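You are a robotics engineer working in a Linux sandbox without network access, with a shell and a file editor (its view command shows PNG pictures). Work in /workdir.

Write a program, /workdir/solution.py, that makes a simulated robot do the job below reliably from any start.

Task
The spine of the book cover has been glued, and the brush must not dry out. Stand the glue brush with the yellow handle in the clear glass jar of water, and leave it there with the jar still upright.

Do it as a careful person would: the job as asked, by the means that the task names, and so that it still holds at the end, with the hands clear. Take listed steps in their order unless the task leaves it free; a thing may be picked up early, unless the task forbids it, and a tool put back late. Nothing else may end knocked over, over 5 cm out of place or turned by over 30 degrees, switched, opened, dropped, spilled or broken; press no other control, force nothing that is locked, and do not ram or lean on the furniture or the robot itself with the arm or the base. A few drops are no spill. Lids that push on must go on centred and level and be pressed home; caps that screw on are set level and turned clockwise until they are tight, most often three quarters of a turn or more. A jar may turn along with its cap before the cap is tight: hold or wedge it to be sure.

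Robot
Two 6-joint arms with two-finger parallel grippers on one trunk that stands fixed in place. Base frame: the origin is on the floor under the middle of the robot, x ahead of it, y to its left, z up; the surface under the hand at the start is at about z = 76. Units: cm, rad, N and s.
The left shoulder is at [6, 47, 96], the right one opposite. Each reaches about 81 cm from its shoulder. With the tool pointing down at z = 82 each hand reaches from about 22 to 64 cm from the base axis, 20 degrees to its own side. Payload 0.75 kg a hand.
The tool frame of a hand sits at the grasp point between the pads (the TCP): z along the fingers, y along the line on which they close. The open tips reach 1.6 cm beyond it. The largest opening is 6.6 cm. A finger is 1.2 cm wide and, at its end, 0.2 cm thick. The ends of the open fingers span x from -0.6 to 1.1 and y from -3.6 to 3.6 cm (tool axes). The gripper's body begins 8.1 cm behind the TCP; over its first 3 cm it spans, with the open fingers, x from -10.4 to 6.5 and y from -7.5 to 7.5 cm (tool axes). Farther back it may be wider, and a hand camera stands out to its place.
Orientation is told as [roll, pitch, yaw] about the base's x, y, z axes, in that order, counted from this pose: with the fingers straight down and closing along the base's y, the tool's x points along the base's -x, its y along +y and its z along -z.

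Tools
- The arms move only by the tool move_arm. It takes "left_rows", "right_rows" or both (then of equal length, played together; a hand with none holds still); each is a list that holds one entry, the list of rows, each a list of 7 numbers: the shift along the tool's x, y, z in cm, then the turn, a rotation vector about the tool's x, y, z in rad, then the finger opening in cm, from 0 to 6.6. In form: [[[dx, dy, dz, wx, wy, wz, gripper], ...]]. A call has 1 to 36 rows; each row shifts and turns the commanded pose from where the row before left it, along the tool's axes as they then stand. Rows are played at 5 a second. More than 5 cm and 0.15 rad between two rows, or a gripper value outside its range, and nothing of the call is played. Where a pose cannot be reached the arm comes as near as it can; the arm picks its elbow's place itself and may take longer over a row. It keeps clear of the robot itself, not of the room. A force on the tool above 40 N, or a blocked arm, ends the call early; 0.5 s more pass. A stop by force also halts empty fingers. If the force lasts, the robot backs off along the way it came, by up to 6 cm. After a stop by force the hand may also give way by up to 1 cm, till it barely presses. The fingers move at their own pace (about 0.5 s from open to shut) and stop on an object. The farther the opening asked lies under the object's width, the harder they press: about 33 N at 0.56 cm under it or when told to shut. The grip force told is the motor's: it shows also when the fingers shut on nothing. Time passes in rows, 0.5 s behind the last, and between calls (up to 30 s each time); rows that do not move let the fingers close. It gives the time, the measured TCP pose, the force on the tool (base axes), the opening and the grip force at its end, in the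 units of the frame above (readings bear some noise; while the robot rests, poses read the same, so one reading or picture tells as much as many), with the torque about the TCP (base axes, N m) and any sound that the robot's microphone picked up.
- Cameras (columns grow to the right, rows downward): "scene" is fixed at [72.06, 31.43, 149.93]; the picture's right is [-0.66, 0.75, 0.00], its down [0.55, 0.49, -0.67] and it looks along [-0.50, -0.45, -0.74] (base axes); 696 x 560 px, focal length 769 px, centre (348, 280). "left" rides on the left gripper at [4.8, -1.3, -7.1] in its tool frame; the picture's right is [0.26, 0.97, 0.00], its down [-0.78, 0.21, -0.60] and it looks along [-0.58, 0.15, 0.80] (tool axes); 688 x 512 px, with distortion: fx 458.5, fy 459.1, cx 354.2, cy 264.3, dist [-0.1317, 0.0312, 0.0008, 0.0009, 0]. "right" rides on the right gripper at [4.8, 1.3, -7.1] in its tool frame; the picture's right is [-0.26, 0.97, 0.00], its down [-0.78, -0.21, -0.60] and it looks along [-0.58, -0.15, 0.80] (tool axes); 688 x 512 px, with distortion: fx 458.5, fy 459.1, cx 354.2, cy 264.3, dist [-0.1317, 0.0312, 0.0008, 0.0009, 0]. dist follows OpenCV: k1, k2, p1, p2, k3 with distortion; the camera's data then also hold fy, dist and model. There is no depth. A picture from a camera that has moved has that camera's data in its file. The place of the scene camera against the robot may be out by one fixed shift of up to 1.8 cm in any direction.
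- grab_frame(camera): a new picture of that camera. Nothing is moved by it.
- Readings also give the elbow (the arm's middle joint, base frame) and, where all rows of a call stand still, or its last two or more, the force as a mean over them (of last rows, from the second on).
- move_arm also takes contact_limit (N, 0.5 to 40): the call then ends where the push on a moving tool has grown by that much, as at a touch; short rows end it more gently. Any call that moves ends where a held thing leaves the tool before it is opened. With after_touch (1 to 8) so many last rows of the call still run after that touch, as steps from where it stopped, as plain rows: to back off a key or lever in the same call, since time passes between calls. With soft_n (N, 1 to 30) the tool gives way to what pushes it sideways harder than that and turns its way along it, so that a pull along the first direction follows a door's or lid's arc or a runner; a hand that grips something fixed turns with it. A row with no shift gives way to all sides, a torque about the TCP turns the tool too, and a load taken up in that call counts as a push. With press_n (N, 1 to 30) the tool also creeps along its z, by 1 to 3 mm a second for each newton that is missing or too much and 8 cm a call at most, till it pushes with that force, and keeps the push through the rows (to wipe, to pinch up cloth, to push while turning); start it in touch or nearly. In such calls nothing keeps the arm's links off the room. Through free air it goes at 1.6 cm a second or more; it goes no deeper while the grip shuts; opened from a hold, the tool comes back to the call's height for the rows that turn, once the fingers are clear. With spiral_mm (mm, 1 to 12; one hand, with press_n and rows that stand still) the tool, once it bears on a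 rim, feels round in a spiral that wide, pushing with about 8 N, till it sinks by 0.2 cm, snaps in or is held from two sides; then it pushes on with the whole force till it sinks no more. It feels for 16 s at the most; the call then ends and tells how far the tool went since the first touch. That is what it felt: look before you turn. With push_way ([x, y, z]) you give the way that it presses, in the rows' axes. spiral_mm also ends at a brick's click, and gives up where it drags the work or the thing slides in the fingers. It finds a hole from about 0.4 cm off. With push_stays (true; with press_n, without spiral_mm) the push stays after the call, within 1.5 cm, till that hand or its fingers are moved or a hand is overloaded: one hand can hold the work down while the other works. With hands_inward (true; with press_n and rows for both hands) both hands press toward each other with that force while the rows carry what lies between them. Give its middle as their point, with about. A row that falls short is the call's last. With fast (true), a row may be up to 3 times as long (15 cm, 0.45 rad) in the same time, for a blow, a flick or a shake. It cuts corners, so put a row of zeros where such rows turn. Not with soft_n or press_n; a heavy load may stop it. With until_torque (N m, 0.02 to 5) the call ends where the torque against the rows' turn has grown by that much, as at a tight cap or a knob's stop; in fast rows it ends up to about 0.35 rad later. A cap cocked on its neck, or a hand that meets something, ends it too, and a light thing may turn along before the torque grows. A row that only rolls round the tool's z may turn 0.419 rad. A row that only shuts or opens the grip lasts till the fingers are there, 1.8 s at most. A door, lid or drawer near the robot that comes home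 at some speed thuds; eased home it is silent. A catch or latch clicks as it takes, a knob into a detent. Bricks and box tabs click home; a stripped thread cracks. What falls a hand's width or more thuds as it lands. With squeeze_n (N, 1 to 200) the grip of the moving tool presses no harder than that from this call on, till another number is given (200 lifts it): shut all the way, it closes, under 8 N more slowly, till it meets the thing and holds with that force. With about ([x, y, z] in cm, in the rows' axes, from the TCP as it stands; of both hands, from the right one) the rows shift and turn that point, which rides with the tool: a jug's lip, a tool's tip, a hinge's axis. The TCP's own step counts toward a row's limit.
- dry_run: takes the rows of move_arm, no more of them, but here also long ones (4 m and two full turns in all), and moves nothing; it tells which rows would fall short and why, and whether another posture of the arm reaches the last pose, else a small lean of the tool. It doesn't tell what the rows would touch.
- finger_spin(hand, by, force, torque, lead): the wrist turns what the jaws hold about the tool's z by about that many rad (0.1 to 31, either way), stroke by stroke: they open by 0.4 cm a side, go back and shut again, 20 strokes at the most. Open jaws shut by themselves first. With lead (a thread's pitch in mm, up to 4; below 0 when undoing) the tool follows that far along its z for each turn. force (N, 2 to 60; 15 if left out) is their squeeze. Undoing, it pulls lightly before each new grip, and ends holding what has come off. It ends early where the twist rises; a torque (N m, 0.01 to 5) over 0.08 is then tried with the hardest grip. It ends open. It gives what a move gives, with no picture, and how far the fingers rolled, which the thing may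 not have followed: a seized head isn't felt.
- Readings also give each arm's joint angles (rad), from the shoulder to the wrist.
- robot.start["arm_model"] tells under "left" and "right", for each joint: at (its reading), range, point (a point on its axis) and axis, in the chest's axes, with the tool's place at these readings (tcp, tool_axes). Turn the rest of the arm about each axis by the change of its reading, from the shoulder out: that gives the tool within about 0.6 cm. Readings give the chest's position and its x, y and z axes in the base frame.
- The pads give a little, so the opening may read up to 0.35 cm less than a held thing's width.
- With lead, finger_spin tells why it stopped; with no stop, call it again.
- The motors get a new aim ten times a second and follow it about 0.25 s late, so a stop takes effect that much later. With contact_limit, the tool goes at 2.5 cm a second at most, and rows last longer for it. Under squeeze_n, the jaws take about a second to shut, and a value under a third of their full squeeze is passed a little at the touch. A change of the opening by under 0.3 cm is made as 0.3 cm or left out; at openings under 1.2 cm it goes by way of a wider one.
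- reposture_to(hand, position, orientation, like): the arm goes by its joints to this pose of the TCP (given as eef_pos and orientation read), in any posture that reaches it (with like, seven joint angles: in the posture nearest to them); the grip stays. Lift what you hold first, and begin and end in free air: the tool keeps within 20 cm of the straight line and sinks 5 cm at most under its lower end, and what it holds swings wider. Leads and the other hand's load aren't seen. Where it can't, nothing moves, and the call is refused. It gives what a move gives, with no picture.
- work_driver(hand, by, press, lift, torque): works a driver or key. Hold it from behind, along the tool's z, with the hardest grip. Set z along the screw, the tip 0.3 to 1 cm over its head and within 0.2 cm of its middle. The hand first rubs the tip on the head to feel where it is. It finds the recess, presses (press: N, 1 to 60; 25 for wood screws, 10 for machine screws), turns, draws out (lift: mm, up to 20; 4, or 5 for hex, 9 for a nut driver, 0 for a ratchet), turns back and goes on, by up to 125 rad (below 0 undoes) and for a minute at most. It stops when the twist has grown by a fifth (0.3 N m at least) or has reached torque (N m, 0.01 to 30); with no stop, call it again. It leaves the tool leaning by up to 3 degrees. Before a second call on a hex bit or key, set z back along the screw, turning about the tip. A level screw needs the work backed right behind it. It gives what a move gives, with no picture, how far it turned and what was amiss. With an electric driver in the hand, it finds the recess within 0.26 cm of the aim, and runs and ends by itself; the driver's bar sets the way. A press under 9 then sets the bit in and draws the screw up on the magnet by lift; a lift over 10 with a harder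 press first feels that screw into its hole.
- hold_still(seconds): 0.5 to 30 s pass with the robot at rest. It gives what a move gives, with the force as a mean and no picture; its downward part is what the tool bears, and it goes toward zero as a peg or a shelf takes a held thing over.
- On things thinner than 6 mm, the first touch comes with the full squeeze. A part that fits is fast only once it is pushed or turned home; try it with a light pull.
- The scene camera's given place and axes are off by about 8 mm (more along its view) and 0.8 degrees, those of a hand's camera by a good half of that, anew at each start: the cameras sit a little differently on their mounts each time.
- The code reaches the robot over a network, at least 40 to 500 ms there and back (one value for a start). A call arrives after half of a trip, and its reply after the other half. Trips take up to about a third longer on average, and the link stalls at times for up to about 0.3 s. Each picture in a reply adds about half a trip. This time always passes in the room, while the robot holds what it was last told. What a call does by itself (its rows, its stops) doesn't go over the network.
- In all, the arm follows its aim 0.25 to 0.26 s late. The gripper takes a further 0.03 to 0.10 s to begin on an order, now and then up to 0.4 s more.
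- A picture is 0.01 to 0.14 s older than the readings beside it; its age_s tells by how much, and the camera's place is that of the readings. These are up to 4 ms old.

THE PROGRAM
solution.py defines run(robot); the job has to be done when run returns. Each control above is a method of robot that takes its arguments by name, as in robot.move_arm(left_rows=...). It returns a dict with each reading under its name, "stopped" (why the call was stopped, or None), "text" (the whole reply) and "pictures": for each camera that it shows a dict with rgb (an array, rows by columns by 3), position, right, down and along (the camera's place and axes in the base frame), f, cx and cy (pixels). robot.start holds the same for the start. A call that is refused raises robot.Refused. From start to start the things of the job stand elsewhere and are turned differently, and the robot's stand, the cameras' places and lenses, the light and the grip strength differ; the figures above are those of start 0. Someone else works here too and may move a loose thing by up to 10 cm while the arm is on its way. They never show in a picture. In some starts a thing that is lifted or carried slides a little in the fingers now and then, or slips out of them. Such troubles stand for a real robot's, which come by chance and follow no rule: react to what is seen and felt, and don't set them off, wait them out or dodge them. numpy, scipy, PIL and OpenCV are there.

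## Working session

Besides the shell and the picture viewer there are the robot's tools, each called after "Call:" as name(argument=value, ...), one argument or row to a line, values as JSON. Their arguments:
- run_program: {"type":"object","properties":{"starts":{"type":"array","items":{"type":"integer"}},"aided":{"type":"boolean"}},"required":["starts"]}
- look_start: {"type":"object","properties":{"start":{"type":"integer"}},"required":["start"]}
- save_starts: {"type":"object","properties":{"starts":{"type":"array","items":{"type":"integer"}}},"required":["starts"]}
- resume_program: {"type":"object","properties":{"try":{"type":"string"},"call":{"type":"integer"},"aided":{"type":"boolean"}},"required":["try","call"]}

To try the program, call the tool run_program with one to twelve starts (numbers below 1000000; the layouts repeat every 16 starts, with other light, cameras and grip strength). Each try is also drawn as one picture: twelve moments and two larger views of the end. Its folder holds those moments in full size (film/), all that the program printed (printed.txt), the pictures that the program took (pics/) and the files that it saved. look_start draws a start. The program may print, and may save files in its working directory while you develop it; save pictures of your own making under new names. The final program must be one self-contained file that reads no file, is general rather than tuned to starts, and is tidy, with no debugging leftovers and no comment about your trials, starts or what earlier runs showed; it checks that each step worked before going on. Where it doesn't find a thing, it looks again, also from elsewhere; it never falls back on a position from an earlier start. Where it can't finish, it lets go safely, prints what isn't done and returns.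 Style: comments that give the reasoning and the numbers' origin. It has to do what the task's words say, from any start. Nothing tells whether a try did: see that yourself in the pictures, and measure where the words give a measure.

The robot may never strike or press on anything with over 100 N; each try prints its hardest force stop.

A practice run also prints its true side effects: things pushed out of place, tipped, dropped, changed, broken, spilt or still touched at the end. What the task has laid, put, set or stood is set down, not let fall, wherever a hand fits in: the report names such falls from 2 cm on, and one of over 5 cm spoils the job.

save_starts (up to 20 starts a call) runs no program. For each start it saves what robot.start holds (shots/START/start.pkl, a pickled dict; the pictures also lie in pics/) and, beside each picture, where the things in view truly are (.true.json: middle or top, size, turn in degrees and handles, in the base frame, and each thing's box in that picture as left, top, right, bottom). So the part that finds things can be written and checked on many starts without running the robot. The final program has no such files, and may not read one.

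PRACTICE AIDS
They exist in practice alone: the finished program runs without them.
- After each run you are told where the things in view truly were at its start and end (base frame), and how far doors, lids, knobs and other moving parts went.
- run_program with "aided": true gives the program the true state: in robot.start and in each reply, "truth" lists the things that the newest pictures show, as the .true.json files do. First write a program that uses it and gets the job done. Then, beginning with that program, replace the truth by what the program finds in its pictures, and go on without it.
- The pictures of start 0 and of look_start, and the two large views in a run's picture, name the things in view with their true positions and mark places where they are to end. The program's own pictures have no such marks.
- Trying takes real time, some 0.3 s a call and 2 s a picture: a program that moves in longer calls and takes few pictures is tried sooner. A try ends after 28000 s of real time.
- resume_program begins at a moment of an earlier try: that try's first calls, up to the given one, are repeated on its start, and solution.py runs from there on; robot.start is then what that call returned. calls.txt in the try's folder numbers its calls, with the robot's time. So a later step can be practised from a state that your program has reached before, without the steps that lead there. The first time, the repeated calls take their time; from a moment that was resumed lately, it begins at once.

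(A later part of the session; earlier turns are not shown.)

```bash
cd /workdir && cat dev/build.sh && wc dev/p1.py dev/p2.py dev/dbg.py && cat dev/p1.py
```

```text
cd /workdir; cat dev/p1.py dev/p2.py > dev/sol.py; cat dev/sol.py dev/dbg.py > solution.py
  546  3385 24607 dev/p1.py
  680  4233 34609 dev/p2.py
   56   228  3297 dev/dbg.py
 1282  7846 62513 total
"""Stand the yellow glue brush, bristles down, in the glass jar of water.

One arm pinches the handle off the table, turns the brush upright and lowers it
to the bottom of the jar. The read poses are some degrees off and the holding
hand cannot see the bristles, so the other hand and the scene camera measure
the brush against the jar before it goes in. Where no grip serves both the
pick and the jar, the brush is first laid down at a handier place.

Units are cm, rad, N and s, in the base frame unless said otherwise.
"""
from collections import namedtuple

import cv2
import numpy as np
from numpy.linalg import norm
from scipy.ndimage import map_coordinates
from scipy.optimize import least_squares, minimize
from scipy.spatial.transform import Rotation

UP = np.array([0.0, 0.0, 1.0])
TABLE_Z = 76.0  # as told; the fingers feel for the exact height

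# The brush, measured in pictures: distances from the bristles' tip to the blue
# ferrule, to the yellow handle and to the handle's tail.
FERRULE_AT, HANDLE_AT, TAIL_AT = 2.2, 6.0, 18.6
BRUSH_R = 0.4
# The jar, measured likewise: outer radius, height, water level, inner floor.
JAR_R, JAR_H, WATER_H, JAR_FLOOR = 3.7, 9.5, 6.7, 0.4

# The fingertips end 1.6 beyond the TCP, so with them on the table the handle's
# axis is pinched one radius short of that.
FINGERTIP = 1.6
PINCH = np.array([0.0, 0.0, FINGERTIP - BRUSH_R])
WIDE_OPEN = 6.6
PICK_OPEN = 3.6  # 1.4 to spare on each side of the handle
HELD_WIDTH = (0.2, 1.2)  # the tapered handle, less what the pads give

# The hand as balls (x, y, z, radius) in the tool frame, from its told size and
# its outline in pictures. The first six are the fingers at PICK_OPEN.
HAND_BALLS = np.array(
    [(0, y, -1.5, 1.2) for y in (-2.3, 2.3)]
    + [(x, y, -5.3, 1.5) for x in (-1.8, 1.8) for y in (-2.9, 2.9)]
    + [(x, y, -9.4, 1.7) for x in (-1.2, 1.0) for y in (-6.3, -3.3, 3.3, 6.3)]  # rail
    + [(0, 0, -13, 4), (0, 0, -19, 4)]  # motor and wrist
    + [(-9.5, 0, -12.7, 3.3), (5.2, 1, -8.4, 1.5), (5.2, -1, -8.4, 1.5)]  # cameras
)
FINGER_BALLS = 6
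BRACKET_BALL = HAND_BALLS[-3]
# The robot's own deck: front edge and top, from the shoulder, as its self-collision check has them.
DECK_AHEAD, DECK_BELOW = 11.0, 12.7


class Setback(Exception):
    """A step did not work; the job goes on from a fresh look at the table."""


# ---------------------------------------------------------------- geometry

def unit(v):
    return v / np.maximum(norm(v, axis=-1, keepdims=True), 1e-12)


def dot(a, b):
    return (a * b).sum(-1)


def bearing(azimuth, rise=0.0):
    """Unit vector(s) at this azimuth and this angle above the level."""
    azimuth, rise = np.broadcast_arrays(azimuth, rise)
    flat = np.cos(rise)
    return np.stack([flat * np.cos(azimuth), flat * np.sin(azimuth), np.sin(rise)], -1)


def azimuth_of(way):
    return np.arctan2(way[1], way[0])


def turn(rotvec):
    return Rotation.from_rotvec(rotvec).as_matrix()


def frame(first, second):
    """Right-handed axes, as columns, from two square unit vectors."""
    first, second = np.broadcast_arrays(first, second)
    return np.stack([first, second, np.cross(first, second)], -1)


def combinations(*values):
    return [grid.ravel() for grid in np.meshgrid(*values, indexing="ij")]


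def on_table(point):
    return np.array([point[0], point[1], TABLE_Z])


def segment_distance(point, a, b):
    share = np.clip(dot(point - a, b - a) / dot(b - a, b - a), 0, 1)
    return norm(a + share[..., None] * (b - a) - point, axis=-1)


class Pose(namedtuple("Pose", "p R")):
    """Place and axes (columns) of a thing, or a stack of these.

    A brush's pose sits at the bristles' tip. Its first axis runs up the handle
    and its second is the way from which the fingers come on to it.
    """

    def __mul__(self, other):
        return Pose(self.at(other.p), self.R @ other.R)

    def at(self, point):
        return self.p + (self.R @ np.asarray(point, float)[..., None])[..., 0]

    def along(self, distance):
        return self.p + distance * self.R[..., 0]

    def inverse(self):
        back = Pose(0.0, np.swapaxes(self.R, -1, -2))
        return Pose(-back.at(self.p), back.R)

    def shifted(self, by):
        return Pose(self.p + by, self.R)

    def pick(self, i):
        return Pose(self.p[i], self.R[i])


def lying(tip, azimuth):
    """A brush on the table, its handle running off at this azimuth."""
    return Pose(tip, frame(bearing(azimuth), -UP))


def standing(jar, azimuth, lean):
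    """A brush on the jar's floor, as far from the wall below as from the rim above."""
    back = bearing(azimuth) * np.tan(lean)[..., None] * (JAR_H - JAR_FLOOR) / 2
    return Pose(jar + JAR_FLOOR * UP - back,
                frame(bearing(azimuth, np.pi / 2 - lean), bearing(azimuth, -lean)))


def pinched(side, tilt, grip):
    """A brush in the tool frame, pinched this far from its tip.

    The bristles point to the tool's +x (side 1) or -x (side -1), and the hand
    tilts back over the tail, which lets it stay steeper over the jar.
    """
    zero = np.zeros_like(tilt)
    handle = np.stack([-side * np.cos(tilt), zero, -np.sin(tilt)], -1)
    onto = np.stack([-side * np.sin(tilt), zero, np.cos(tilt)], -1)
    return Pose(PINCH - grip[..., None] * handle, frame(handle, onto))


# ------------------------------------------------------------------ seeing

class View:
    """A picture, freed of lens distortion, with its camera's told pose."""

    def __init__(self, camera, picture):
        self.camera, self.on_hand = camera, camera != "scene"
        self.place = np.array(picture["position"], float)
        self.axes = np.array([picture[k] for k in ("right", "down", "along")], float)
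        # How far the told pose may be off (cm, rad), from the robot's description.
        self.doubt = (0.8, 0.05) if self.on_hand else (1.3, 0.015)
        self.f = float(picture["f"])
        self.centre = np.array([picture["cx"], picture["cy"]]) - 0.5
        self.rgb = np.ascontiguousarray(picture["rgb"], np.uint8)
        if "dist" in picture:
            pad = 40  # keeps the corners that straightening pushes outward
            (cx, cy), (rows, cols) = self.centre, self.rgb.shape[:2]
            bent = np.array([[self.f, 0, cx], [0, picture["fy"], cy], [0, 0, 1]])
            straight = np.array([[self.f, 0, cx + pad], [0, self.f, cy + pad], [0, 0, 1]])
            maps = cv2.initUndistortRectifyMap(
                bent, np.array(picture["dist"], float), None, straight,
                (cols + 2 * pad, rows + 2 * pad), cv2.CV_32FC1)
            self.rgb = cv2.remap(self.rgb, *maps, cv2.INTER_LINEAR)
            self.centre = self.centre + pad
        smooth = cv2.GaussianBlur(self.rgb.astype(np.float32), (0, 0), 0.6)  # against grain
        self.hue, self.saturation, self.value = cv2.split(cv2.cvtColor(smooth, cv2.COLOR_RGB2HSV))
        self.paleness = (smooth.min(2) + 4) / (self.value + 4)
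        # For glass: a coarse and a fine picture, each with its reach in pixels.
        self.stages = [(cv2.GaussianBlur(self.paleness, (0, 0), blur), reach)
                       for blur, reach in ((1.5, 4), (0.7, 3))]
        red, green, blue = cv2.split(smooth)
        self.yellowness = (np.minimum(red, green) - blue - abs(red - green)) / (self.value + 4)
        self.wood = self.colour(8, 35, 0.45, 45)
        self.blue = self.colour(205, 275, 0.25, 35)
        self.light = (self.value > 120) & (self.yellowness < 0.2)  # neither robot nor handle

    def colour(self, hue_from, hue_to, saturation, value):
        return ((self.hue > hue_from) & (self.hue < hue_to)
                & (self.saturation > saturation) & (self.value > value)).astype(np.uint8)

    def project(self, points):
        local = (points - self.place) @ self.axes.T
        return self.centre + self.f * local[..., :2] / np.maximum(local[..., 2:], 1e-3)

    def ray(self, pixels):
        return unit((pixels - self.centre) / self.f @ self.axes[:2] + self.axes[2])

    def on_level(self, pixels, z):
        ray = self.ray(pixels)
        return self.place + ray * (z - self.place[2]) / np.minimum(ray[..., 2:], -1e-3)

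    def scale(self, point):
        """Pixels per cm at this point."""
        return self.f / max((point - self.place) @ self.axes[2], 1.0)

    def corrected(self, error):
        """The projection, given the camera's error (shift, turn) in units of its doubt."""
        shift, spin = error[:3] * self.doubt[0], turn(error[3:] * self.doubt[1])
        return lambda points: self.project(self.place + (points - self.place - shift) @ spin)


def sample(image, pixels, mode="constant"):
    return map_coordinates(image, [pixels[..., 1], pixels[..., 0]], float, order=1, mode=mode)


# The glass has no colour of its own, but four of its edges show pale against
# the wood: the near foot, the water's far edge, the far rim and the wet sides.
FOOT, WATER, RIM, SIDES = range(4)
JarSight = namedtuple("JarSight", "view foot axis score")


def jar_outline():
    """Rows of point, outward way, tangent and edge; x points to the camera."""
    rows = []
    arcs = ((FOOT, -70, 70, 20, JAR_R - 0.15, 0.2),  # the foot is rounded off
            (WATER, 115, 245, 20, JAR_R - 0.35, WATER_H),  # inside the wall
            (RIM, 70, 290, 30, JAR_R, JAR_H - 0.1))
    for edge, first, last, count, radius, z in arcs:
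        for out in bearing(np.radians(np.linspace(first, last, count))):
            rows.append([*(radius * out + z * UP), *out, *np.cross(UP, out), edge])
    for out in bearing(np.radians([-82, 82])):
        for z in np.linspace(1, 4.5, 6):
            rows.append([*(JAR_R * out + z * UP), *out, *UP, SIDES])
    return np.array(rows)


JAR_OUTLINE = jar_outline()


def jar_contrast(view, pale, reach, feet, axis=UP, outline=JAR_OUTLINE):
    """For jars at these feet, how well each outline point shows (-1 to 1).

    The rim must be paler than both its sides, reach pixels away; the other
    edges paler within than without. A clear edge has a contrast of 0.3 to 0.5.
    """
    across = unit(np.cross(axis, view.place - feet))
    axes = np.swapaxes(frame(np.cross(across, axis), across), 1, 2)
    points = feet[:, None] + outline[:, :3] @ axes
    pixels = view.project(points)
    outward = view.project(points + 0.05 * outline[:, 3:6] @ axes) - pixels
    tangent = view.project(points + 0.05 * outline[:, 6:9] @ axes) - pixels
    normal = unit(tangent[..., ::-1] * [1, -1])
    normal *= reach * np.sign(dot(normal, outward))[..., None]
    inner, on, outer = (sample(pale, pixels + k * normal, "nearest") for k in (-1, 0, 1))
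    contrast = np.where(outline[:, 9] == RIM, 2 * (on - np.maximum(inner, outer)), inner - outer)
    return np.tanh(contrast / 0.3)


def jar_score(contrast):
    """The weakest edge counts for half, so that a pot or a patch of glare fails."""
    edges = np.stack([contrast[:, JAR_OUTLINE[:, 9] == e].mean(1) for e in range(4)], 1)
    return (edges.mean(1) + edges.min(1)) / 2


def refine_jar(view, foot):
    """Fit the outline's place, range and (for the camera's error) tilt."""
    middle = foot + WATER_H * UP
    sight = unit(middle - view.place)
    steps = frame(sight, unit(np.cross(sight, UP))) * [1.5, 0.3, 0.3]  # range shows least

    def jar_at(x):
        axis = unit(UP + view.doubt[1] * np.array([x[3], x[4], 0]))
        return (middle + steps @ x[:3] - WATER_H * axis)[None], axis

    def cost(x, pale, reach):
        return 0.005 * dot(x[3:], x[3:]) - jar_contrast(view, pale, reach, *jar_at(x)).mean()

    x = np.zeros(5)
    for stage in view.stages:
        options = dict(initial_simplex=np.r_[[x], x + 0.6 * np.eye(5)], xatol=0.03, fatol=1e-3)
        x = minimize(cost, x, stage, "Nelder-Mead", options=options).x
    feet, axis = jar_at(x)
    score = jar_score(jar_contrast(view, *view.stages[-1], feet, axis))[0]
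    return JarSight(view, feet[0], axis, score)


def see_jar(view, near=None):
    """The upright jar in this view, or None. It may have been moved 10 cm from near."""
    rows, cols = view.hue.shape
    pixels = np.mgrid[0:cols:3, 0:rows:3].reshape(2, -1).T
    # To a tilted hand camera the table seems higher or lower than it is.
    levels = TABLE_Z + np.array([-2, 0, 2] if view.on_hand else [0])
    feet = np.concatenate([view.on_level(pixels, z + WATER_H) for z in levels]) - WATER_H * UP
    feet = feet[(feet[:, 0] > 17) & (feet[:, 0] < 80) & (abs(feet[:, 1]) < 90)]  # in reach
    if near is not None:
        feet = feet[norm(feet - near, axis=1) < 16]
    few = JAR_OUTLINE[JAR_OUTLINE[:, 9] <= WATER][::5]  # a quick first sieve
    feet = feet[jar_contrast(view, *view.stages[0], feet, outline=few).mean(1) > 0.3]
    scores = jar_score(jar_contrast(view, *view.stages[0], feet))
    fits = []
    while len(feet) and len(fits) < 4:
        best = feet[scores.argmax()]
        fits.append(refine_jar(view, best))
        apart = norm(view.project(feet) - view.project(best), axis=1) > 12
        feet, scores = feet[apart], scores[apart]
    # A jar in plain view scores 0.5 to 0.9; with one edge absent 0.375 is the most.
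    return max((fit for fit in fits if fit.score > 0.38), key=lambda fit: fit.score, default=None)


def jar_has_gone(before, view):
    """Whether bare wood shows where this camera saw the water before; a hand may hide it."""
    azimuth, z = combinations(np.radians(np.arange(0, 360, 15)), np.arange(1, WATER_H))
    water = before.foot + (JAR_R - 1) * bearing(azimuth) + z[:, None] * before.axis
    then, now = (sample(v.paleness, v.project(water)) for v in (before.view, view))
    bare = (then - now > 0.15) & (sample(view.wood, view.project(water)) > 0.5)
    return norm(view.place - before.view.place) < 1 and bare.mean() > 0.2  # a shift of about 2 cm


# ends: pixels on the axis at both ends of what shows, the bristles' side first.
# marks: pixels of FERRULE_AT, HANDLE_AT and TAIL_AT, as far as they show.
BrushSight = namedtuple("BrushSight", "view ends width marks")


def blobs(mask):
    count, labels, stats, _ = cv2.connectedComponentsWithStats(mask)
    large = sorted((i for i in range(1, count) if stats[i, 4] >= 12), key=lambda i: -stats[i, 4])
    return [np.argwhere(labels == i)[:, ::-1].astype(float) for i in large[:30]]


def bar(pixels):
    """Middle, direction, length and width of the bar that these pixels fill."""
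    spread, ways = np.linalg.eigh(np.cov(pixels.T))
    width, length = np.sqrt(12 * np.maximum(spread, 0) + 1)
    return pixels.mean(0), ways[:, 1], length, width


def trace_stick(view, seed, yellows, blues):
    """Grow a yellow bar into a sighting; fingers or glints may cut it in pieces."""
    middle, way, length, width = bar(seed)
    if length < 2.2 * width:
        return None

    def in_line(blob, gap):
        along, off = abs((blob - middle) @ way), abs((blob - middle) @ [-way[1], way[0]])
        return (np.mean(off < 0.8 * width + 1 + 0.04 * along) > 0.85
                and along.min() < length / 2 + gap * width)

    def unbroken(blob):
        between = np.linspace(middle, blob.mean(0), 100)
        return sample(view.wood | view.blue, between).sum() < 3

    yellow = np.concatenate([b for b in yellows if b is seed or in_line(b, 8) and unbroken(b)])
    blue = np.concatenate([b for b in blues if in_line(b, 14)] + [np.empty((0, 2))])
    if len(blue):
        if (np.median(blue, 0) - yellow.mean(0)) @ way > 0:
            way = -way
        beyond = (yellow @ way).min() - blue @ way
        blue = blue[(beyond > -width) & (beyond < 9 * width)]
        if len(blue) < 0.3 * width ** 2 or abs(beyond).min() > 3 + width / 2:
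            blue = blue[:0]  # not a ferrule that joins this handle
    middle, refined, _, _ = bar(np.r_[yellow, blue])
    way = refined * np.sign(refined @ way)

    def ends_of(pixels):
        return middle + np.percentile((pixels - middle) @ way, [0.2, 99.8])[:, None] * way

    ends, marks = ends_of(yellow), {}
    past = (3 + width * np.array([[0.2], [0.5], [0.8]])) * way
    if len(blue):
        ferrule = ends_of(blue)
        marks[HANDLE_AT] = (ferrule[1] + ends[0]) / 2
        ends[0] = ferrule[0]
        if sample(view.light, ends[0] - past).min() > 0.5:  # the white bristles
            marks[FERRULE_AT] = ends[0]
    elif sample(view.wood, ends[0] - past).sum() > sample(view.wood, ends[1] + past).sum():
        ends, past = ends[::-1], -past
    if sample(view.wood | view.light, ends[1] + past).min() > 0.5:  # it ends, rather than being hidden
        marks[TAIL_AT] = ends[1]
    return BrushSight(view, ends, width, marks)


def prominence(sight):
    """The length in pixels over which the stick is blue, or yellower than both its flanks."""
    view, (first, last) = sight.view, sight.ends
    across = unit(last - first)[::-1] * [1, -1] * (sight.width + 2)
    lanes = np.linspace(first, last, 60) + np.multiply.outer([-1, 1, -0.2, 0, 0.2], across)[:, None]
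    yellowness = sample(view.yellowness, lanes)
    contrast = np.tanh((yellowness[2:].max(0) - yellowness[:2].max(0)) / 0.15)
    return (2 * np.maximum(contrast, sample(view.blue, lanes[3])).mean() - 1) * norm(last - first)


def sticks(view):
    """Sightings of all yellow sticks in the view, the clearest and most complete first."""
    sights = []
    # The wood's hue is near 22 degrees and the handle's near 55. No one limit
    # parts them: warm light reddens the handle and glare turns the wood yellow.
    # Likewise the ferrule may be washed out, or lie against something bluish.
    limits = ((36, 0.55, 0.25), (45, 0.35, 0.45), (50, 0.62, 0.35), (52, 0.2, 0.25))
    for hue, yellow_saturation, blue_saturation in limits:
        yellows = blobs(view.colour(hue, 80, yellow_saturation, 40))
        blues = blobs(view.colour(205, 275, blue_saturation, 35))
        sights += filter(None, (trace_stick(view, seed, yellows, blues) for seed in yellows))
    ranks = [prominence(sight) * (1 + 0.1 * len(sight.marks)) for sight in sights]
    return [sights[i] for i in np.argsort(ranks)[::-1] if ranks[i] > 0]


def brush_misfit(sight, project, brush, blur):
    """How far a sighting lies from this brush, in units of what the picture can tell.

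    That is blur pixels, and on the brush 0.05 cm across it and 0.2 cm along it.
    """
    def scale(at):
        return sight.view.scale(brush.along(at))

    tip, tail = project(brush.along(np.array([[HANDLE_AT], [TAIL_AT - 3]])))
    way = unit(tail - tip)
    across = (sight.ends - tip) @ [-way[1], way[0]] / (blur + 0.05 * scale(TAIL_AT / 2))
    along = [(pixel - project(brush.along(at))) @ way / (blur + 0.2 * scale(at))
             for at, pixel in sight.marks.items()]
    return np.r_[across, along]


def see_lying(view, jar):
    """The brush lying on the table, known by its colours and sizes, or None."""
    z = TABLE_Z + BRUSH_R
    for sight in sticks(view):
        if HANDLE_AT not in sight.marks:
            continue
        ends = view.on_level(sight.ends, z)
        marks = {at - HANDLE_AT: view.on_level(pixel, z) for at, pixel in sight.marks.items()}
        if (2 < norm(ends[1] - ends[0]) < 24 and 0.3 < sight.width / view.scale(ends.mean(0)) < 1.7
                and all(abs(norm(place - marks[0]) - abs(at)) < 1 + 0.15 * abs(at)
                        for at, place in marks.items())
                and (jar is None or norm((marks[0] - jar)[:2]) > JAR_R)):
            way = unit(ends[1] - ends[0])
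            joint = np.mean([place - at * way for at, place in marks.items()], 0)
            return lying(joint - HANDLE_AT * way, azimuth_of(way))
    return None


def fit_lying(sights, guess, pivots):
    """The lying brush as the read hand has to meet it, and the worst misfit.

    The sightings come from one hand on its way down. The whole hand is turned
    about its fingertips (pivots) by one unknown error, which shows as the
    height changes.
    """
    def brush_at(x):
        way = azimuth_of(guess.R[:, 0]) + x[3]
        middle = on_table(guess.along(TAIL_AT / 2)) + BRUSH_R * UP + x[:3] * [8, 8, 0.5]
        return lying(middle - TAIL_AT / 2 * bearing(way), way)

    def misfit(x):
        spin = turn(x[4:] * sights[0].view.doubt[1] * [1, 1, 0])
        # The camera's own error on its mount, half a degree, is 4 pixels.
        parts = [brush_misfit(s, lambda q, s=s, c=c: s.view.project(c + (q - c) @ spin), brush_at(x), 4)
                 for s, c in zip(sights, pivots)]
        return np.concatenate(parts + [x])

    fit = least_squares(misfit, np.zeros(7), loss="soft_l1", f_scale=2)
    return brush_at(fit.x), abs(fit.fun).max()


def see_held(view, expected):
    """The sighting of the held brush, which may have slid or swung in the fingers."""
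    grip, joint = view.project(expected.along(np.array([[13.0], [HANDLE_AT]])))
    scale = view.scale(expected.along(HANDLE_AT))
    for sight in sticks(view):
        way = unit(sight.ends[1] - sight.ends[0])
        if (HANDLE_AT in sight.marks and 0.4 < sight.width / scale < 1.5
                and norm(sight.marks[HANDLE_AT] - joint) < 10 * scale
                and abs((grip - sight.ends[0]) @ [-way[1], way[0]]) < 7 * scale):
            return sight
    return None


def fit_held(pairs, hand, hold):
    """The held brush and the jar's foot, from views that each show both.

    Each camera's error is an unknown too; the jar pins it down, so the brush
    comes out right against the jar. Also returns the typical misfit.
    """
    guess = hand * hold
    pinch, closing = hand.at(PINCH), hand.R[:, 1]
    grip = (pinch - guess.p) @ guess.R[:, 0]
    foot = on_table(np.mean([jar.foot for jar, _ in pairs], 0))

    def things_at(x):
        # Between flat pads the brush can swing and slide, but hardly turn sideways.
        axes = turn(0.4 * x[0] * closing + 0.07 * x[1] * guess.R[:, 1]) @ guess.R
        tip = pinch + 0.7 * axes[:, 1:] @ x[2:4] - (grip + 2.5 * x[4]) * axes[:, 0]
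        return Pose(tip, axes), foot + [5 * x[5], 5 * x[6], 0]

    def misfit(x):
        brush, jar_foot = things_at(x)
        parts = []
        for (jar, sight), error in zip(pairs, x[7:].reshape(-1, 6)):
            view, project = jar.view, jar.view.corrected(error)
            seen = view.project(np.array([jar.foot, jar.foot + JAR_H * jar.axis]))
            parts.append((project(np.array([jar_foot, jar_foot + JAR_H * UP])) - seen).ravel() / 1.2)
            away = norm(jar_foot - view.place - error[:3] * view.doubt[0])
            parts.append([(away / norm(jar.foot - view.place) - 1) / 0.025])  # from its size
            parts.append(brush_misfit(sight, project, brush, 0.7))
        return np.concatenate(parts + [x])

    fit = least_squares(misfit, np.zeros(7 + 6 * len(pairs)), loss="soft_l1", f_scale=2)
    return (*things_at(fit.x), np.sqrt(2 * fit.cost / len(fit.fun)))


def see_standing(jar):
    """The sighting of a handle that rises out of this jar's mouth, or None."""
    view = jar.view
    mouth = jar.foot + JAR_H * jar.axis
    scale = view.scale(mouth)
    # Where the tail can be: the bristles anywhere from mid-floor to the far wall.
    azimuth, back = combinations(np.radians(np.arange(0, 360, 5)), np.arange(-3, 3.1, 0.5))
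    tips = jar.foot + JAR_FLOOR * jar.axis - back[:, None] * bearing(azimuth)
    rests = mouth + (JAR_R - 2 * BRUSH_R) * bearing(azimuth)
    tails = view.project(tips + TAIL_AT * unit(rests - tips))
    for sight in sticks(view):
        if 0.35 < sight.width / scale < 1.6:
            for lower, tail in (sight.ends, sight.ends[::-1]):
                off = np.maximum(norm(tails - tail, axis=1), segment_distance(view.project(rests), lower, tail))
                if off.min() < 1.2 * scale:
                    return sight
    return None


def camera_side_error(view, hand, opening):
    """How far the camera truly sits from its told place along the jaws, or None.

    The dark fingertips are in view and must lie evenly about the tool's axis.
    """
    tips = []
    for side in (-1, 1):
        x, y = combinations(np.arange(-1.5, 2.5, 0.04), side * np.arange(0.3, opening, 0.04))
        pixels = view.project(hand.at(np.stack([x, y, np.full_like(x, FINGERTIP)], -1)))
        finger = (sample(view.paleness, pixels) > 0.55) & (sample(view.value, pixels) < 120)
        mask = finger.reshape(100, -1).astype(np.uint8)
        finger = cv2.morphologyEx(mask, cv2.MORPH_OPEN, np.ones((3, 3))).ravel() > 0
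        if not finger.any() or x[finger].max() > 2.2:  # lost against something dark
            return None
        tips.append(y[finger & (x > x[finger].max() - 0.1)].mean())
    return -np.mean(tips) if abs(tips[1] - tips[0] - opening - 0.3) < 0.6 else None
```

```bash
cd /workdir && cat dev/p2.py
```

```text
# -------------------------------------------------------------------- arms

# Spots (ahead, outward) on which each hand looks down to search its half of
# the table, and the one over which it is out of the other's way.
SEARCH_SPOTS = ((42, 14), (42, 42), (58, 16), (34, 26), (56, 48))
ASIDE = (44, 52)


class Arm:
    """One arm: its kinematics, its readings and its moves."""

    DOWN = np.diag([-1.0, 1.0, -1.0])  # the tool's axes at orientation [0, 0, 0]

    def __init__(self, robot, name, readings):
        self.robot, self.name, self.readings = robot, name, readings
        model = robot.start["arm_model"][name]
        shoulder, elbow, wrist = (np.array(model["point"][i]) for i in (1, 3, 5))
        self.shoulder = readings["chest position"] + shoulder @ np.array(readings["chest axes"])
        self.side = np.sign(self.shoulder[1])
        self.upper, self.fore = norm(elbow - shoulder), norm(wrist - elbow)
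        self.hand_length = norm(model["tcp"] - wrist)
        # The upper arm is cranked: its line leans further than its joint reads.
        crank = np.arccos((elbow - shoulder)[2] / self.upper) - model["at"][1]
        self.lean_limit = model["range"][1][1] + crank
        self.roll_limit, self.bend_limit = model["range"][6][1], model["range"][5][1]
        self.aim, self.opening = self.pose, WIDE_OPEN  # as last commanded
        self.hold = None  # the brush in the tool frame, while it is held
        view = View(name, robot.start["pictures"][name])
        self.mount = self.pose.inverse() * Pose(view.place, view.axes.T)  # of its camera
        self.camera_errors = []  # measurements of how far it sits off sideways
        self.scene_camera = np.array(robot.start["pictures"]["scene"]["position"], float)
        self.partner = None  # the other arm

    @property
    def pose(self):
        spin = Rotation.from_euler("xyz", self.readings[self.name + "_orientation"])
        return Pose(np.array(self.readings[self.name + "_eef_pos"]), spin.as_matrix() @ self.DOWN)

    @property
    def brush(self):
        return self.pose * self.hold

    @property
    def width(self):
        return self.readings[self.name + "_width"]

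    @property
    def upward_force(self):
        return self.readings[self.name + "_contact_force"][2]

    def wrist(self, pose):
        return pose.p - self.hand_length * pose.R[..., 2]

    def elbow(self, joints):
        return self.shoulder + self.upper * bearing(joints[..., 0], np.pi / 2 - joints[..., 1])

    def joints(self, pose):
        """Swing, lean, elbow, forearm roll, wrist bend and tool roll; elbow up, wrist down."""
        out = self.wrist(pose) - self.shoulder
        span = np.clip(norm(out, axis=-1), 5, self.upper + self.fore - 1e-3)
        swing = np.arctan2(out[..., 1], out[..., 0])
        lean = np.arccos(unit(out)[..., 2]) - np.arccos(
            (self.upper ** 2 + span ** 2 - self.fore ** 2) / (2 * self.upper * span))
        elbow = np.arccos((span ** 2 - self.upper ** 2 - self.fore ** 2) / (2 * self.upper * self.fore))
        fore, across = bearing(swing, np.pi / 2 - lean - elbow), bearing(swing + np.pi / 2)
        y, z = pose.R[..., 1], pose.R[..., 2]
        hinge = unit(np.cross(fore, z))
        return np.stack([swing, lean, elbow,
                         np.arctan2(dot(z, across), dot(z, np.cross(across, fore))),
                         np.arccos(np.clip(dot(z, fore), -1, 1)),
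                         np.arctan2(dot(np.cross(hinge, y), z), dot(hinge, y))], -1)

    def pose_of(self, joints):
        swing, lean, elbow = joints[:, :3].T
        fore = Rotation.from_euler("ZY", np.c_[swing, lean + elbow]).as_matrix()
        axes = fore @ Rotation.from_euler("ZYZ", joints[:, 3:]).as_matrix()
        return Pose(self.elbow(joints) + self.fore * fore[..., 2] + self.hand_length * axes[..., 2], axes)

    def ease(self, pose):
        """Room for corrections at this pose: 0 at a limit, 1 with some 3 cm or 15 degrees."""
        joints, wrist = self.joints(pose), self.wrist(pose)
        _, lean, _, fore_roll, bend, roll = np.moveaxis(joints, -1, 0)
        out = wrist - self.shoulder
        bracket = segment_distance(pose.at(BRACKET_BALL[:3]), wrist, self.elbow(joints))
        return np.min([(self.upper + self.fore - 0.6 - norm(out, axis=-1)) / 3,
                       (norm(out[..., :2], axis=-1) - 18) / 3,  # clear of its own base
                       (self.lean_limit - lean) / 0.2,
                       (self.roll_limit - np.maximum(abs(fore_roll), abs(roll))) / 0.25,
                       (bend - 0.25) / 0.25,  # a straight wrist makes both rolls race
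                       (self.bend_limit - bend) / 0.25,
                       (bracket - BRACKET_BALL[3] - 2) / 2], 0)

    def within_reach(self, pose):
        """The pose, drawn toward the shoulder as far as need be."""
        out = self.wrist(pose) - self.shoulder
        room = np.sqrt(max((self.upper + self.fore - 1.5) ** 2 - out[2] ** 2, 0))
        return pose.shifted(-unit(out * [1, 1, 0]) * max(norm(out[:2]) - room, 0))

    def balls(self, pose):
        """Centres and radii of balls that cover the hand, the forearm and the upper arm."""
        elbow = self.elbow(self.joints(pose))
        parts = [pose.p[..., None, :] + HAND_BALLS[:, :3] @ np.swapaxes(pose.R, -1, -2),
                 np.linspace(self.wrist(pose), elbow, 5, endpoint=False, axis=-2),
                 np.linspace(elbow, self.shoulder, 4, endpoint=False, axis=-2)]
        return np.concatenate(parts, -2), np.r_[HAND_BALLS[:, 3], np.full(9, 3.5)]

    def partner_gap(self, pose, sinking=0.0):
        """Least gap to the other arm, as it stands or after sinking so far."""
        own, own_radii = self.balls(pose)
        centres, radii = self.partner.balls(self.partner.pose.shifted(-sinking * UP))
        gaps = norm(own[..., None, :] - centres, axis=-1) - radii - own_radii[:, None]
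        return gaps.min((-1, -2))

    def view_gap(self, pose, camera, jar):
        """Least gap to a camera's lines of sight to the jar and to a brush above it."""
        centres, radii = self.balls(pose)
        return np.min([segment_distance(centres, camera[..., None, :], jar + z * UP) - radii
                       for z in (0, JAR_H, JAR_H + 10)], (0, -1))

    def clearance(self, pose, jar, clutter, hold=None):
        """Least gap to the jar, the deck and things up to clutter high on the table."""
        centres, radii = self.balls(pose)
        above = (centres[..., 2] - radii)[..., FINGER_BALLS:].min(-1) - TABLE_Z - clutter
        if hold is not None:
            brush = np.linspace((pose * hold).p, (pose * hold).along(TAIL_AT), 8, axis=-2)
            centres, radii = np.concatenate([centres, brush], -2), np.r_[radii, np.full(8, 1.0)]
            above = np.minimum(above, brush[..., 2].min(-1) - TABLE_Z - clutter)
        gaps = [above]
        blocks = [(centres[..., 0] - self.shoulder[0] - DECK_AHEAD, self.shoulder[2] - DECK_BELOW)]
        if jar is not None:
            blocks.append((norm((centres - jar)[..., :2], axis=-1) - JAR_R, TABLE_Z + JAR_H))
        for beside, top in blocks:
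            gap = np.hypot(np.maximum(beside, 0), np.maximum(centres[..., 2] - top, 0))
            gaps.append((gap - radii).min(-1))
        return np.min(gaps, 0)

    def play(self, poses, **options):
        """Command these poses, one to a row, and check that all went well."""
        for first in range(0, len(poses), 36):
            rows = []
            for pose in poses[first:first + 36]:
                step, self.aim = self.aim.inverse() * pose, pose
                rows.append([*step.p, *Rotation.from_matrix(step.R).as_rotvec(), self.opening])
            reply = self.robot.move_arm(**{self.name + "_rows": [np.array(rows).tolist()]}, **options)
            self.readings.update(reply)
            # Friction leaves the tool up to 3 cm off its aim; more means it was held up.
            trouble = reply["stopped"] or (norm(self.aim.p - self.pose.p) > 4.5 and "it fell short")
            if trouble or "out of reach" in reply["text"]:
                self.aim = self.pose
            if self.hold is not None and self.width < HELD_WIDTH[0]:
                self.hold = None
                raise Setback("the brush slipped out of the fingers")
            if trouble:
                raise Setback(f"the {self.name} arm was held up: {trouble}")

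    def line(self, target, step=2.0, **options):
        """Move the aim straight to the target, by step cm a row."""
        start = self.aim
        spin = Rotation.from_matrix(target.R @ start.R.T).as_rotvec()
        count = int(max(norm(target.p - start.p) / step, norm(spin) / 0.08)) + 1
        self.play([Pose(start.p + k * (target.p - start.p), turn(k * spin) @ start.R)
                   for k in np.arange(1, count + 1) / count], **options)

    def nudge(self, target, step=1.0, **options):
        """Like line, but allowing for as much lag as the soft joints have now."""
        now = self.pose
        self.line(Pose(self.aim.p + target.p - now.p, target.R @ now.R.T @ self.aim.R), step, **options)

    def route(self, target, jar):
        """The poses of a long move, or None if the other arm is in the way.

        Going by the joints keeps within their limits. The shoulder leans back
        on the way as far as it takes to arch over what stands there.
        """
        start, end = self.joints(self.aim), self.joints(self.within_reach(target))

        def path(arch, count):
            share = (1 - np.cos(np.linspace(0, np.pi, count + 1))) / 2  # gentle at both ends
            joints = start + share[:, None] * (end - start)
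            joints[:, 1] -= arch * np.sin(np.pi * share)
            return self.pose_of(joints)

        def shortfall(arch):
            poses = path(arch, 30)
            # The jar may be moved meanwhile, so keep above its height everywhere: by
            # as much as at both ends, though what exceeds 5 cm counts ever less.
            gaps = 5 * np.tanh(self.clearance(poses, jar, JAR_H, self.hold) / 5)
            apart = self.partner_gap(poses)
            return max(min(gaps[0], gaps[-1]) - gaps.min(), min(apart[0], 4) - apart.min(), 0.3)

        arch = min(np.arange(0, 0.65, 0.05), key=shortfall)
        if shortfall(arch) > 1.5:
            return None
        for count in range(3, 200):  # a row may take 5 cm and 0.15 rad
            poses = path(arch, count)
            spins = Rotation.from_matrix(poses.R[1:] @ np.swapaxes(poses.R[:-1], 1, 2))
            if norm(np.diff(poses.p, axis=0), axis=1).max() < 4 and spins.magnitude().max() < 0.14:
                break
        return [poses.pick(i) for i in range(1, count + 1)]

    def travel(self, target, jar):
        """Make a long move. If the other arm is in the way and idle, it stands aside first."""
        if abs(self.joints(self.within_reach(target)) - self.joints(self.aim)).max() < 0.01:
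            return
        poses = self.route(target, jar)
        if poses is None and self.partner.hold is None:
            self.partner.play(self.partner.route(self.partner.lookout(*ASIDE), jar) or [])
            poses = self.route(target, jar)
        if poses is None:
            raise Setback(f"the {self.name} arm has no clear way")
        self.play(poses)

    def fingers(self, opening, rows=3):
        self.opening = opening
        self.play([self.aim] * rows)

    def touch_table(self):
        """Sink until the fingertips rest on the table.

        The read height then stalls. So it does when a joint sticks, but only the
        table makes the read force outgrow the friction felt while sinking freely.
        The arm presses with 8 to 27 N per cm, and friction alone stays under 22 N.
        """
        step, idle, friction = 0.25, 0, np.inf
        # Where the handle overhangs the edge there is nothing to feel: stop at the top's level.
        while self.upward_force < 22 and self.pose.p[2] > TABLE_Z:
            height = self.pose.p[2]
            self.line(self.aim.shifted(-step * UP), step / 1.5)
            sunk = (height - self.pose.p[2]) / step
            idle = idle + 1 if sunk < 0.35 else 0
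            if sunk > 0.7 and self.upward_force > 0:
                friction = self.upward_force
            if idle >= 2 and self.upward_force > friction + 2.5:
                break
        # Ease off, so that the fingers can slide; the joints' friction keeps the hand down.
        for _ in range(5):
            if self.upward_force > min(friction, 6) + 1:
                self.line(self.aim.shifted(step * UP))

    def rise(self):
        """Lift the hand, and what it holds, straight up to 5 cm above the jar's height."""
        ends = [self.pose.p] + ([] if self.hold is None else [self.brush.p])
        lift = TABLE_Z + JAR_H + 5 - min(end[2] for end in ends)
        if lift > 1:
            self.line(self.within_reach(self.aim.shifted(lift * UP)), 1.5)

    def set_down(self):
        """Lower what is held on to the table, let go and withdraw."""
        self.touch_table()
        self.hold = None
        self.fingers(PICK_OPEN)
        self.rise()

    def sighting_pose(self, spot, azimuth, rise, distance):
        """The pose, jaws about level, from which the hand's camera looks at this spot."""
        sight, own_sight = -bearing(azimuth, rise), self.mount.R[:, 2]
        axes = frame(sight, unit(np.cross(sight, bearing(azimuth - np.pi / 2))))
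        axes = axes @ frame(own_sight, unit(np.cross(own_sight, [0, 1, 0]))).T
        return Pose(spot - np.asarray(distance)[..., None] * sight - axes @ self.mount.p, axes)

    def lookout(self, ahead, outward):
        """The pose for a look down on this spot; 38 cm show about 60 by 40 cm of table."""
        spot = np.array([ahead, self.side * outward, TABLE_Z])
        return self.sighting_pose(spot, np.pi, np.radians(70), 38)


# ---------------------------------------------------------------- planning
# Merits run from 0 (barely possible) to 1 (room for every usual error).

FLAT_CLUTTER, TALL_CLUTTER = 1.2, 4.5  # an eraser by the brush, a glue pot by the jar
ENTRY_GAP = 2.0  # of the bristles over the rim while they are lined up
WATCHED_HEIGHT = 12.0  # midway between the jar's foot and the fingers over it


def pick_merit(arm, brush, hold, jar):
    """Of taking up, or laying down, the lying brush with this hold."""
    hand = brush * hold.inverse()
    return np.minimum(np.min([arm.ease(hand), arm.ease(hand.shifted(5 * UP)),
                              arm.clearance(hand, jar, FLAT_CLUTTER) / 3], 0), 1)


def over_mouth(brush, jar, gap):
    return Pose(np.broadcast_to(jar + (JAR_H + gap) * UP, brush.p.shape), brush.R)


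def stand_merit(arm, brush, hold, jar):
    """Of standing the brush in the jar like this."""
    hand, entry = brush * hold.inverse(), over_mouth(brush, jar, ENTRY_GAP) * hold.inverse()
    return np.minimum(np.min([arm.ease(hand), arm.ease(entry),
                              arm.clearance(hand, jar, TALL_CLUTTER) / 2], 0), 1)
< truncated lines 292-374 >
... # The colours of wood and handle both count: the brush still lay there in these views.
        bare = np.max([sample(view.colour(8, 80, 0.4, 40), view.project(patches)).mean(1)
                       for view in views], 0)
        merit = pick_merit(arm, places, hold, self.jar)
        free = (bare > 0.94) & (norm(patches - self.jar, axis=-1).min(1) > JAR_R + 2) & (merit > 0.3)
        ranked = [(min(merit[i], self.best(places.pick(i), True)[0], 0.8)
                   + 3 * (bare[i] - 1) - 0.005 * norm(shift[i]), i) for i in np.flatnonzero(free)]
        return places.pick(max(ranked)[1]) if ranked else former


# --------------------------------------------------------------------- job

class Job:
    def __init__(self, robot):
        self.robot = robot
        readings = dict(robot.start)
        self.arms = left, right = [Arm(robot, name, readings) for name in ("left", "right")]
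        left.partner, right.partner = right, left
        self.views = [View(*item) for item in robot.start["pictures"].items()]
        self.jar = None  # its foot
        self.brush = None  # as it lies, or lay before it was lifted

    def look(self, camera):
        return View(camera, self.robot.grab_frame(camera=camera)["pictures"][camera])

    def go_empty(self, arm, pose):
        arm.opening = WIDE_OPEN  # takes the fingers out of the camera's view
        arm.travel(pose, self.jar)

    def stand_aside(self, arm):
        self.go_empty(arm, arm.lookout(*ASIDE))

    def survey(self):
        """Find the jar and the lying brush; True if the brush stands in the jar instead.

        Each move of the hands also clears another part of the scene camera's view.
        """
        jar_seen, self.brush = False, None
        for spot in (None,) + SEARCH_SPOTS:
            if spot:
                # The hand that is nearer the other's half goes first, to make room.
                for arm in sorted(self.arms, key=lambda arm: arm.side * arm.pose.p[1]):
                    self.go_empty(arm, arm.lookout(*spot))
                self.views = [self.look(camera) for camera in ("scene", "left", "right")]
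            jars = [jar for jar in map(see_jar, self.views) if jar]
            if jars:
                surest = max(jars, key=lambda jar: jar.score).foot
                jars = [jar for jar in jars if norm(jar.foot - surest) < 7]
                jar_seen, self.jar = True, on_table(np.mean([jar.foot for jar in jars], 0))
            # The scene camera's word counts last, as it is the best calibrated.
            for view in sorted(self.views, key=lambda view: not view.on_hand):
                self.brush = see_lying(view, self.jar) or self.brush
            if jar_seen and self.brush:
                return False
            if any(map(see_standing, jars)) and self.stands_in_jar():
                return True
        raise Setback("the brush was not found" if jar_seen else "the upright jar was not found")

    def sight_lying(self, arm):
        """The brush in the hand's camera, near where it is expected; the ferrule may be out of view."""
        view, expected = self.look(arm.name), self.brush
        error = camera_side_error(view, arm.pose, arm.width)
        if error is not None:
            arm.camera_errors.append(error)
        # The median, because near the table a fingertip's shadow can pass for the finger.
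        view.place = view.place + np.median(arm.camera_errors or 0) * arm.pose.R[:, 1]
        for sight in sticks(view):
            ends = view.on_level(sight.ends, TABLE_Z + BRUSH_R)
            if HANDLE_AT not in sight.marks and (ends[1] - ends[0]) @ expected.R[:, 0] < 0:
                sight = sight._replace(ends=sight.ends[::-1], marks={})
            off = segment_distance(ends, expected.p, expected.along(TAIL_AT)).min()
            width = sight.width / view.scale(ends.mean(0))
            if off < 12 and norm(ends[1] - ends[0]) > 2 and 0.3 < width < 1.5:
                return sight
        raise Setback("the brush is no longer under the hand")

    def pick_up(self, arm, hold):
        """Come down on the brush by sight, feel the table, pinch and lift.

        Returns False, with the hand up again, if a closer look speaks against this hold.
        """
        self.stand_aside(arm.partner)
        least_merit = pick_merit(arm, self.brush, hold, self.jar) / 4
        hover = (self.brush * hold.inverse()).shifted(14 * UP)
        # For the first look, stand off along the brush so that its handle shows
        # in the upper half of the picture, which the fingers leave free.
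        camera, way = hover * arm.mount, self.brush.R[:, 0]
        ray = camera.R @ [0, -0.2, 1]
        seen = camera.p + ray * (TABLE_Z - camera.p[2]) / ray[2]
        arm.opening = PICK_OPEN
        arm.travel(hover.shifted(np.clip((self.brush.along(11) - seen) @ way, -8, 8) * way), self.jar)
        sights, pivots = [], []

        def measure():
            """Refit the brush; returns how far along, above and beside it the pinch is."""
            sights.append(self.sight_lying(arm))
            pivots.append(arm.pose.at(PINCH))
            self.brush, misfit = fit_lying(sights, self.brush, pivots)
            if misfit > 6:
                raise Setback("the brush has moved")
            return self.brush.inverse().at(pivots[-1]) * [1, -1, 1]

        measure()
        for height in (9, 5):
            if pick_merit(arm, self.brush, hold, self.jar) < least_merit:
                arm.rise()
                return False
            arm.line((self.brush * hold.inverse()).shifted(height * UP), 1.5)
            _, above, beside = measure()
        # From here on only down and sideways: a joint that turns back upsets the lag.
        for _ in range(5):
            sink = np.clip(above - 1.4, 0, 2)
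            arm.line(arm.aim.shifted(self.brush.R @ [0, sink, -beside]), 0.7)
            _, above, beside = measure()
            if above < 2.2 and abs(beside) < 0.6:
                break
        arm.touch_table()
        grip, _, beside = measure()
        if abs(beside) > PICK_OPEN / 2 - BRUSH_R:
            raise Setback("the handle is not between the fingers")
        arm.fingers(0.0, 5)
        if not HELD_WIDTH[0] < arm.width < HELD_WIDTH[1]:
            raise Setback("the fingers did not close on the handle")
        arm.hold = Pose(PINCH - grip * hold.R[:, 0], hold.R)
        arm.rise()
        return True

    def lay_down(self, arm):
        """Set the held brush on the table where it can be taken better, and withdraw."""
        arm.rise()
        self.stand_aside(arm.partner)
        # If it has swung far in the fingers, the table will swing it back.
        tip, handle = arm.hold.p, arm.hold.R[:, 0]
        tilt = np.clip(np.arcsin(-handle[2]), -0.4, 0.5)
        hold = pinched(-np.sign(handle[0]), tilt, (PINCH - tip) @ handle)
        # The survey's views serve once: should that place fail, it goes back where it lay.
        views, self.views, place = self.views, [], self.brush
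        if views:
            place = Planner(self.arms, self.jar).handier_place(arm, hold, place, views)
        hand = place * hold.inverse()
        arm.travel(hand.shifted(14 * UP), self.jar)
        arm.line(hand.shifted(5 * UP))
        arm.nudge(hand.shifted(1.6 * UP))
        arm.set_down()

    def watch(self, arm, see, posted):
        """Pairs of jar and brush sightings, from two directions if that can be had.

        The scene camera gives one unless an arm is in its way; this free hand
        goes to up to three places, starting where it is if it is posted.
        """
        pairs, tried = [], []
        for camera, stay in [("scene", True), (arm.name, posted)] + 2 * [(arm.name, False)]:
            if not stay:
                post = plan_post(arm, self.jar, tried)
                if post is None:
                    break
                self.go_empty(arm, post)
            view = self.look(camera)
            jar = see_jar(view, self.jar)
            if jar and norm(on_table(jar.foot) - self.jar) > 5:  # more than a camera errs
                self.jar = on_table(jar.foot)
            sight = jar and see(jar)
            if sight:
                pairs.append((jar, sight))
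            if sight or view.on_hand:
                tried.append(azimuth_of(view.place - self.jar))
            good = np.array([azimuth_of(jar.view.place - self.jar) for jar, _ in pairs])
            if len(good) > 1 and abs(np.sin(good - good[:, None])).max() > 0.45:
                break
        return pairs

    def measure_held(self, arm, posted=True):
        """Measure the hold and the jar anew; returns the jar's sightings, or none if they disagree."""
        pairs = self.watch(arm.partner, lambda jar: see_held(jar.view, arm.brush), posted)
        arm.fingers(0.0, 1)  # a fresh reading, which also tells of a slip
        if not pairs:
            raise Setback("the held brush and the jar do not show together")
        brush, jar, misfit = fit_held(pairs, arm.pose, arm.hold)
        if misfit > 2:  # something moved between the pictures
            return []
        arm.hold, self.jar = arm.pose.inverse() * brush, jar
        return [sight for sight, _ in pairs]

    def on_course(self, arm, plan, offset, angle):
        """Whether the brush is within this offset and angle of the plan, which the hold still serves."""
        wanted = standing(self.jar, *plan)
        return (norm((arm.brush.p - self.jar)[:2]) < offset
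                and arm.brush.R[:, 0] @ wanted.R[:, 0] > np.cos(angle)
                and stand_merit(arm, wanted, arm.hold, self.jar) > 0.1)

    def line_up(self, arm):
        """Bring the bristles just over the middle of the mouth.

        Returns the azimuth and lean to stand at, or None if this hold cannot serve the jar.
        """
        plan = None
        for _ in range(10):
            if plan is None or not self.on_course(arm, plan, 15, 0.8):
                merit, *plan = plan_stand(arm, arm.hold, self.jar, arm.aim)
                if merit < 0.12:
                    return None
                self.stand_aside(arm.partner)
                # Arrive 3 cm higher, which leaves room for a brush that has slid.
                brush = over_mouth(standing(self.jar, *plan), self.jar, ENTRY_GAP + 3)
                arm.travel(brush * arm.hold.inverse(), self.jar)
                seen = self.measure_held(arm, posted=False)
            else:
                brush = over_mouth(standing(self.jar, *plan), self.jar, ENTRY_GAP)
                arm.nudge(brush * arm.hold.inverse())
                seen = self.measure_held(arm)
            # What is left is made up for on the way down; the mouth has 2.8 cm to spare.
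            gap = arm.brush.p[2] - self.jar[2] - JAR_H
            if seen and gap < ENTRY_GAP + 1.5 and self.on_course(arm, plan, 1.0, 0.07):
                return plan
        raise Setback("the brush could not be lined up with the jar")

    def lower_into_jar(self, arm, plan):
        """Lower the brush to the jar's floor; False if it slid or the jar was moved meanwhile."""
        # Look once more with the bristles in the mouth: from there on the wall keeps them in.
        arm.nudge(over_mouth(standing(self.jar, *plan), self.jar, -1.5) * arm.hold.inverse(), 0.6)
        sightings = self.measure_held(arm)
        if not (sightings and self.on_course(arm, plan, 2.0, 0.2)):
            return False
        floor = standing(self.jar, *plan) * arm.hold.inverse()
        arm.nudge(floor.shifted(2.5 * UP), 0.6)
        friction = arm.upward_force
        # Each leg makes up for the lag of the one before; the last allows for the pictures' error.
        for height in (1.2, 0.5, 0.1, -0.3):
            if arm.upward_force < friction + 4:  # the floor is not felt yet
                arm.nudge(floor.shifted(height * UP), 0.6)
        return not any(jar_has_gone(jar, self.look(jar.view.camera)) for jar in sightings)

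    def stand_in_jar(self, arm):
        """Stand the held brush in the jar and let go; False if this hold cannot do it."""
        for _ in range(4):
            plan = self.line_up(arm)
            if plan is None:
                return False
            if self.lower_into_jar(arm, plan):
                onto, arm.hold = arm.brush.R[:, 1], None
                arm.fingers(PICK_OPEN, 5)
                # Draw the fingers back off the handle before going up.
                arm.line(arm.within_reach(arm.aim.shifted(3 * UP - 6 * onto)), 1.0)
                arm.line(arm.within_reach(arm.aim.shifted(10 * UP - 4 * onto)))
                return True
            arm.rise()
        raise Setback("the brush and the jar did not stay lined up")

    def stands_in_jar(self, watcher=None):
        """Whether two views show the jar upright, with the handle rising out of its mouth."""
        arm = watcher or min(self.arms, key=lambda arm: norm(arm.shoulder - self.jar))
        self.stand_aside(arm.partner)
        return len(self.watch(arm, see_standing, posted=arm is watcher)) > 1

    def attempt(self):
        """One go from a look at the table onward; True once the job is done."""
        if self.survey():
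            return True
        planner = Planner(self.arms, self.jar)
        for wanted_merit in (0.3, 0.4, 0.6, 0.8):  # ask for more room after each false start
            direct = planner.best(self.brush, to_jar=True)[0] > wanted_merit
            merit, arm, hold = planner.best(self.brush, to_jar=direct)
            if merit > 0.05 and self.pick_up(arm, hold):
                break
        else:
            raise Setback("neither hand can get at the brush")
        if direct and self.stand_in_jar(arm):
            return self.stands_in_jar(arm.partner)
        self.lay_down(arm)
        return False

    def recover(self):
        """Leave both hands empty and high, with the brush set down if it was held."""
        for arm in self.arms:
            if arm.hold is None:
                arm.fingers(max(arm.opening, PICK_OPEN))
                arm.rise()
            else:
                self.lay_down(arm)
        self.views = []  # they are out of date now

    def let_go(self):
        """The last resort: set the brush down right where it is held."""
        for arm in self.arms:
            if arm.hold is not None:
                arm.set_down()


def succeeds(robot, step):
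    """Run a step; False, with the reason printed, if it meets a setback."""
    try:
        return step() is not False
    except (Setback, robot.Refused, ValueError) as setback:  # the last: a fit without solution
        print(f"Setback: {setback}.")
        return False


def run(robot):
    job, ready = Job(robot), True
    for _ in range(12):
        if ready and succeeds(robot, job.attempt):
            print("Done: the brush stands in the upright jar.")
            return
        ready = succeeds(robot, job.recover)
    succeeds(robot, job.let_go)
    print("Not done: the brush could not be seen standing in the upright jar.")
```

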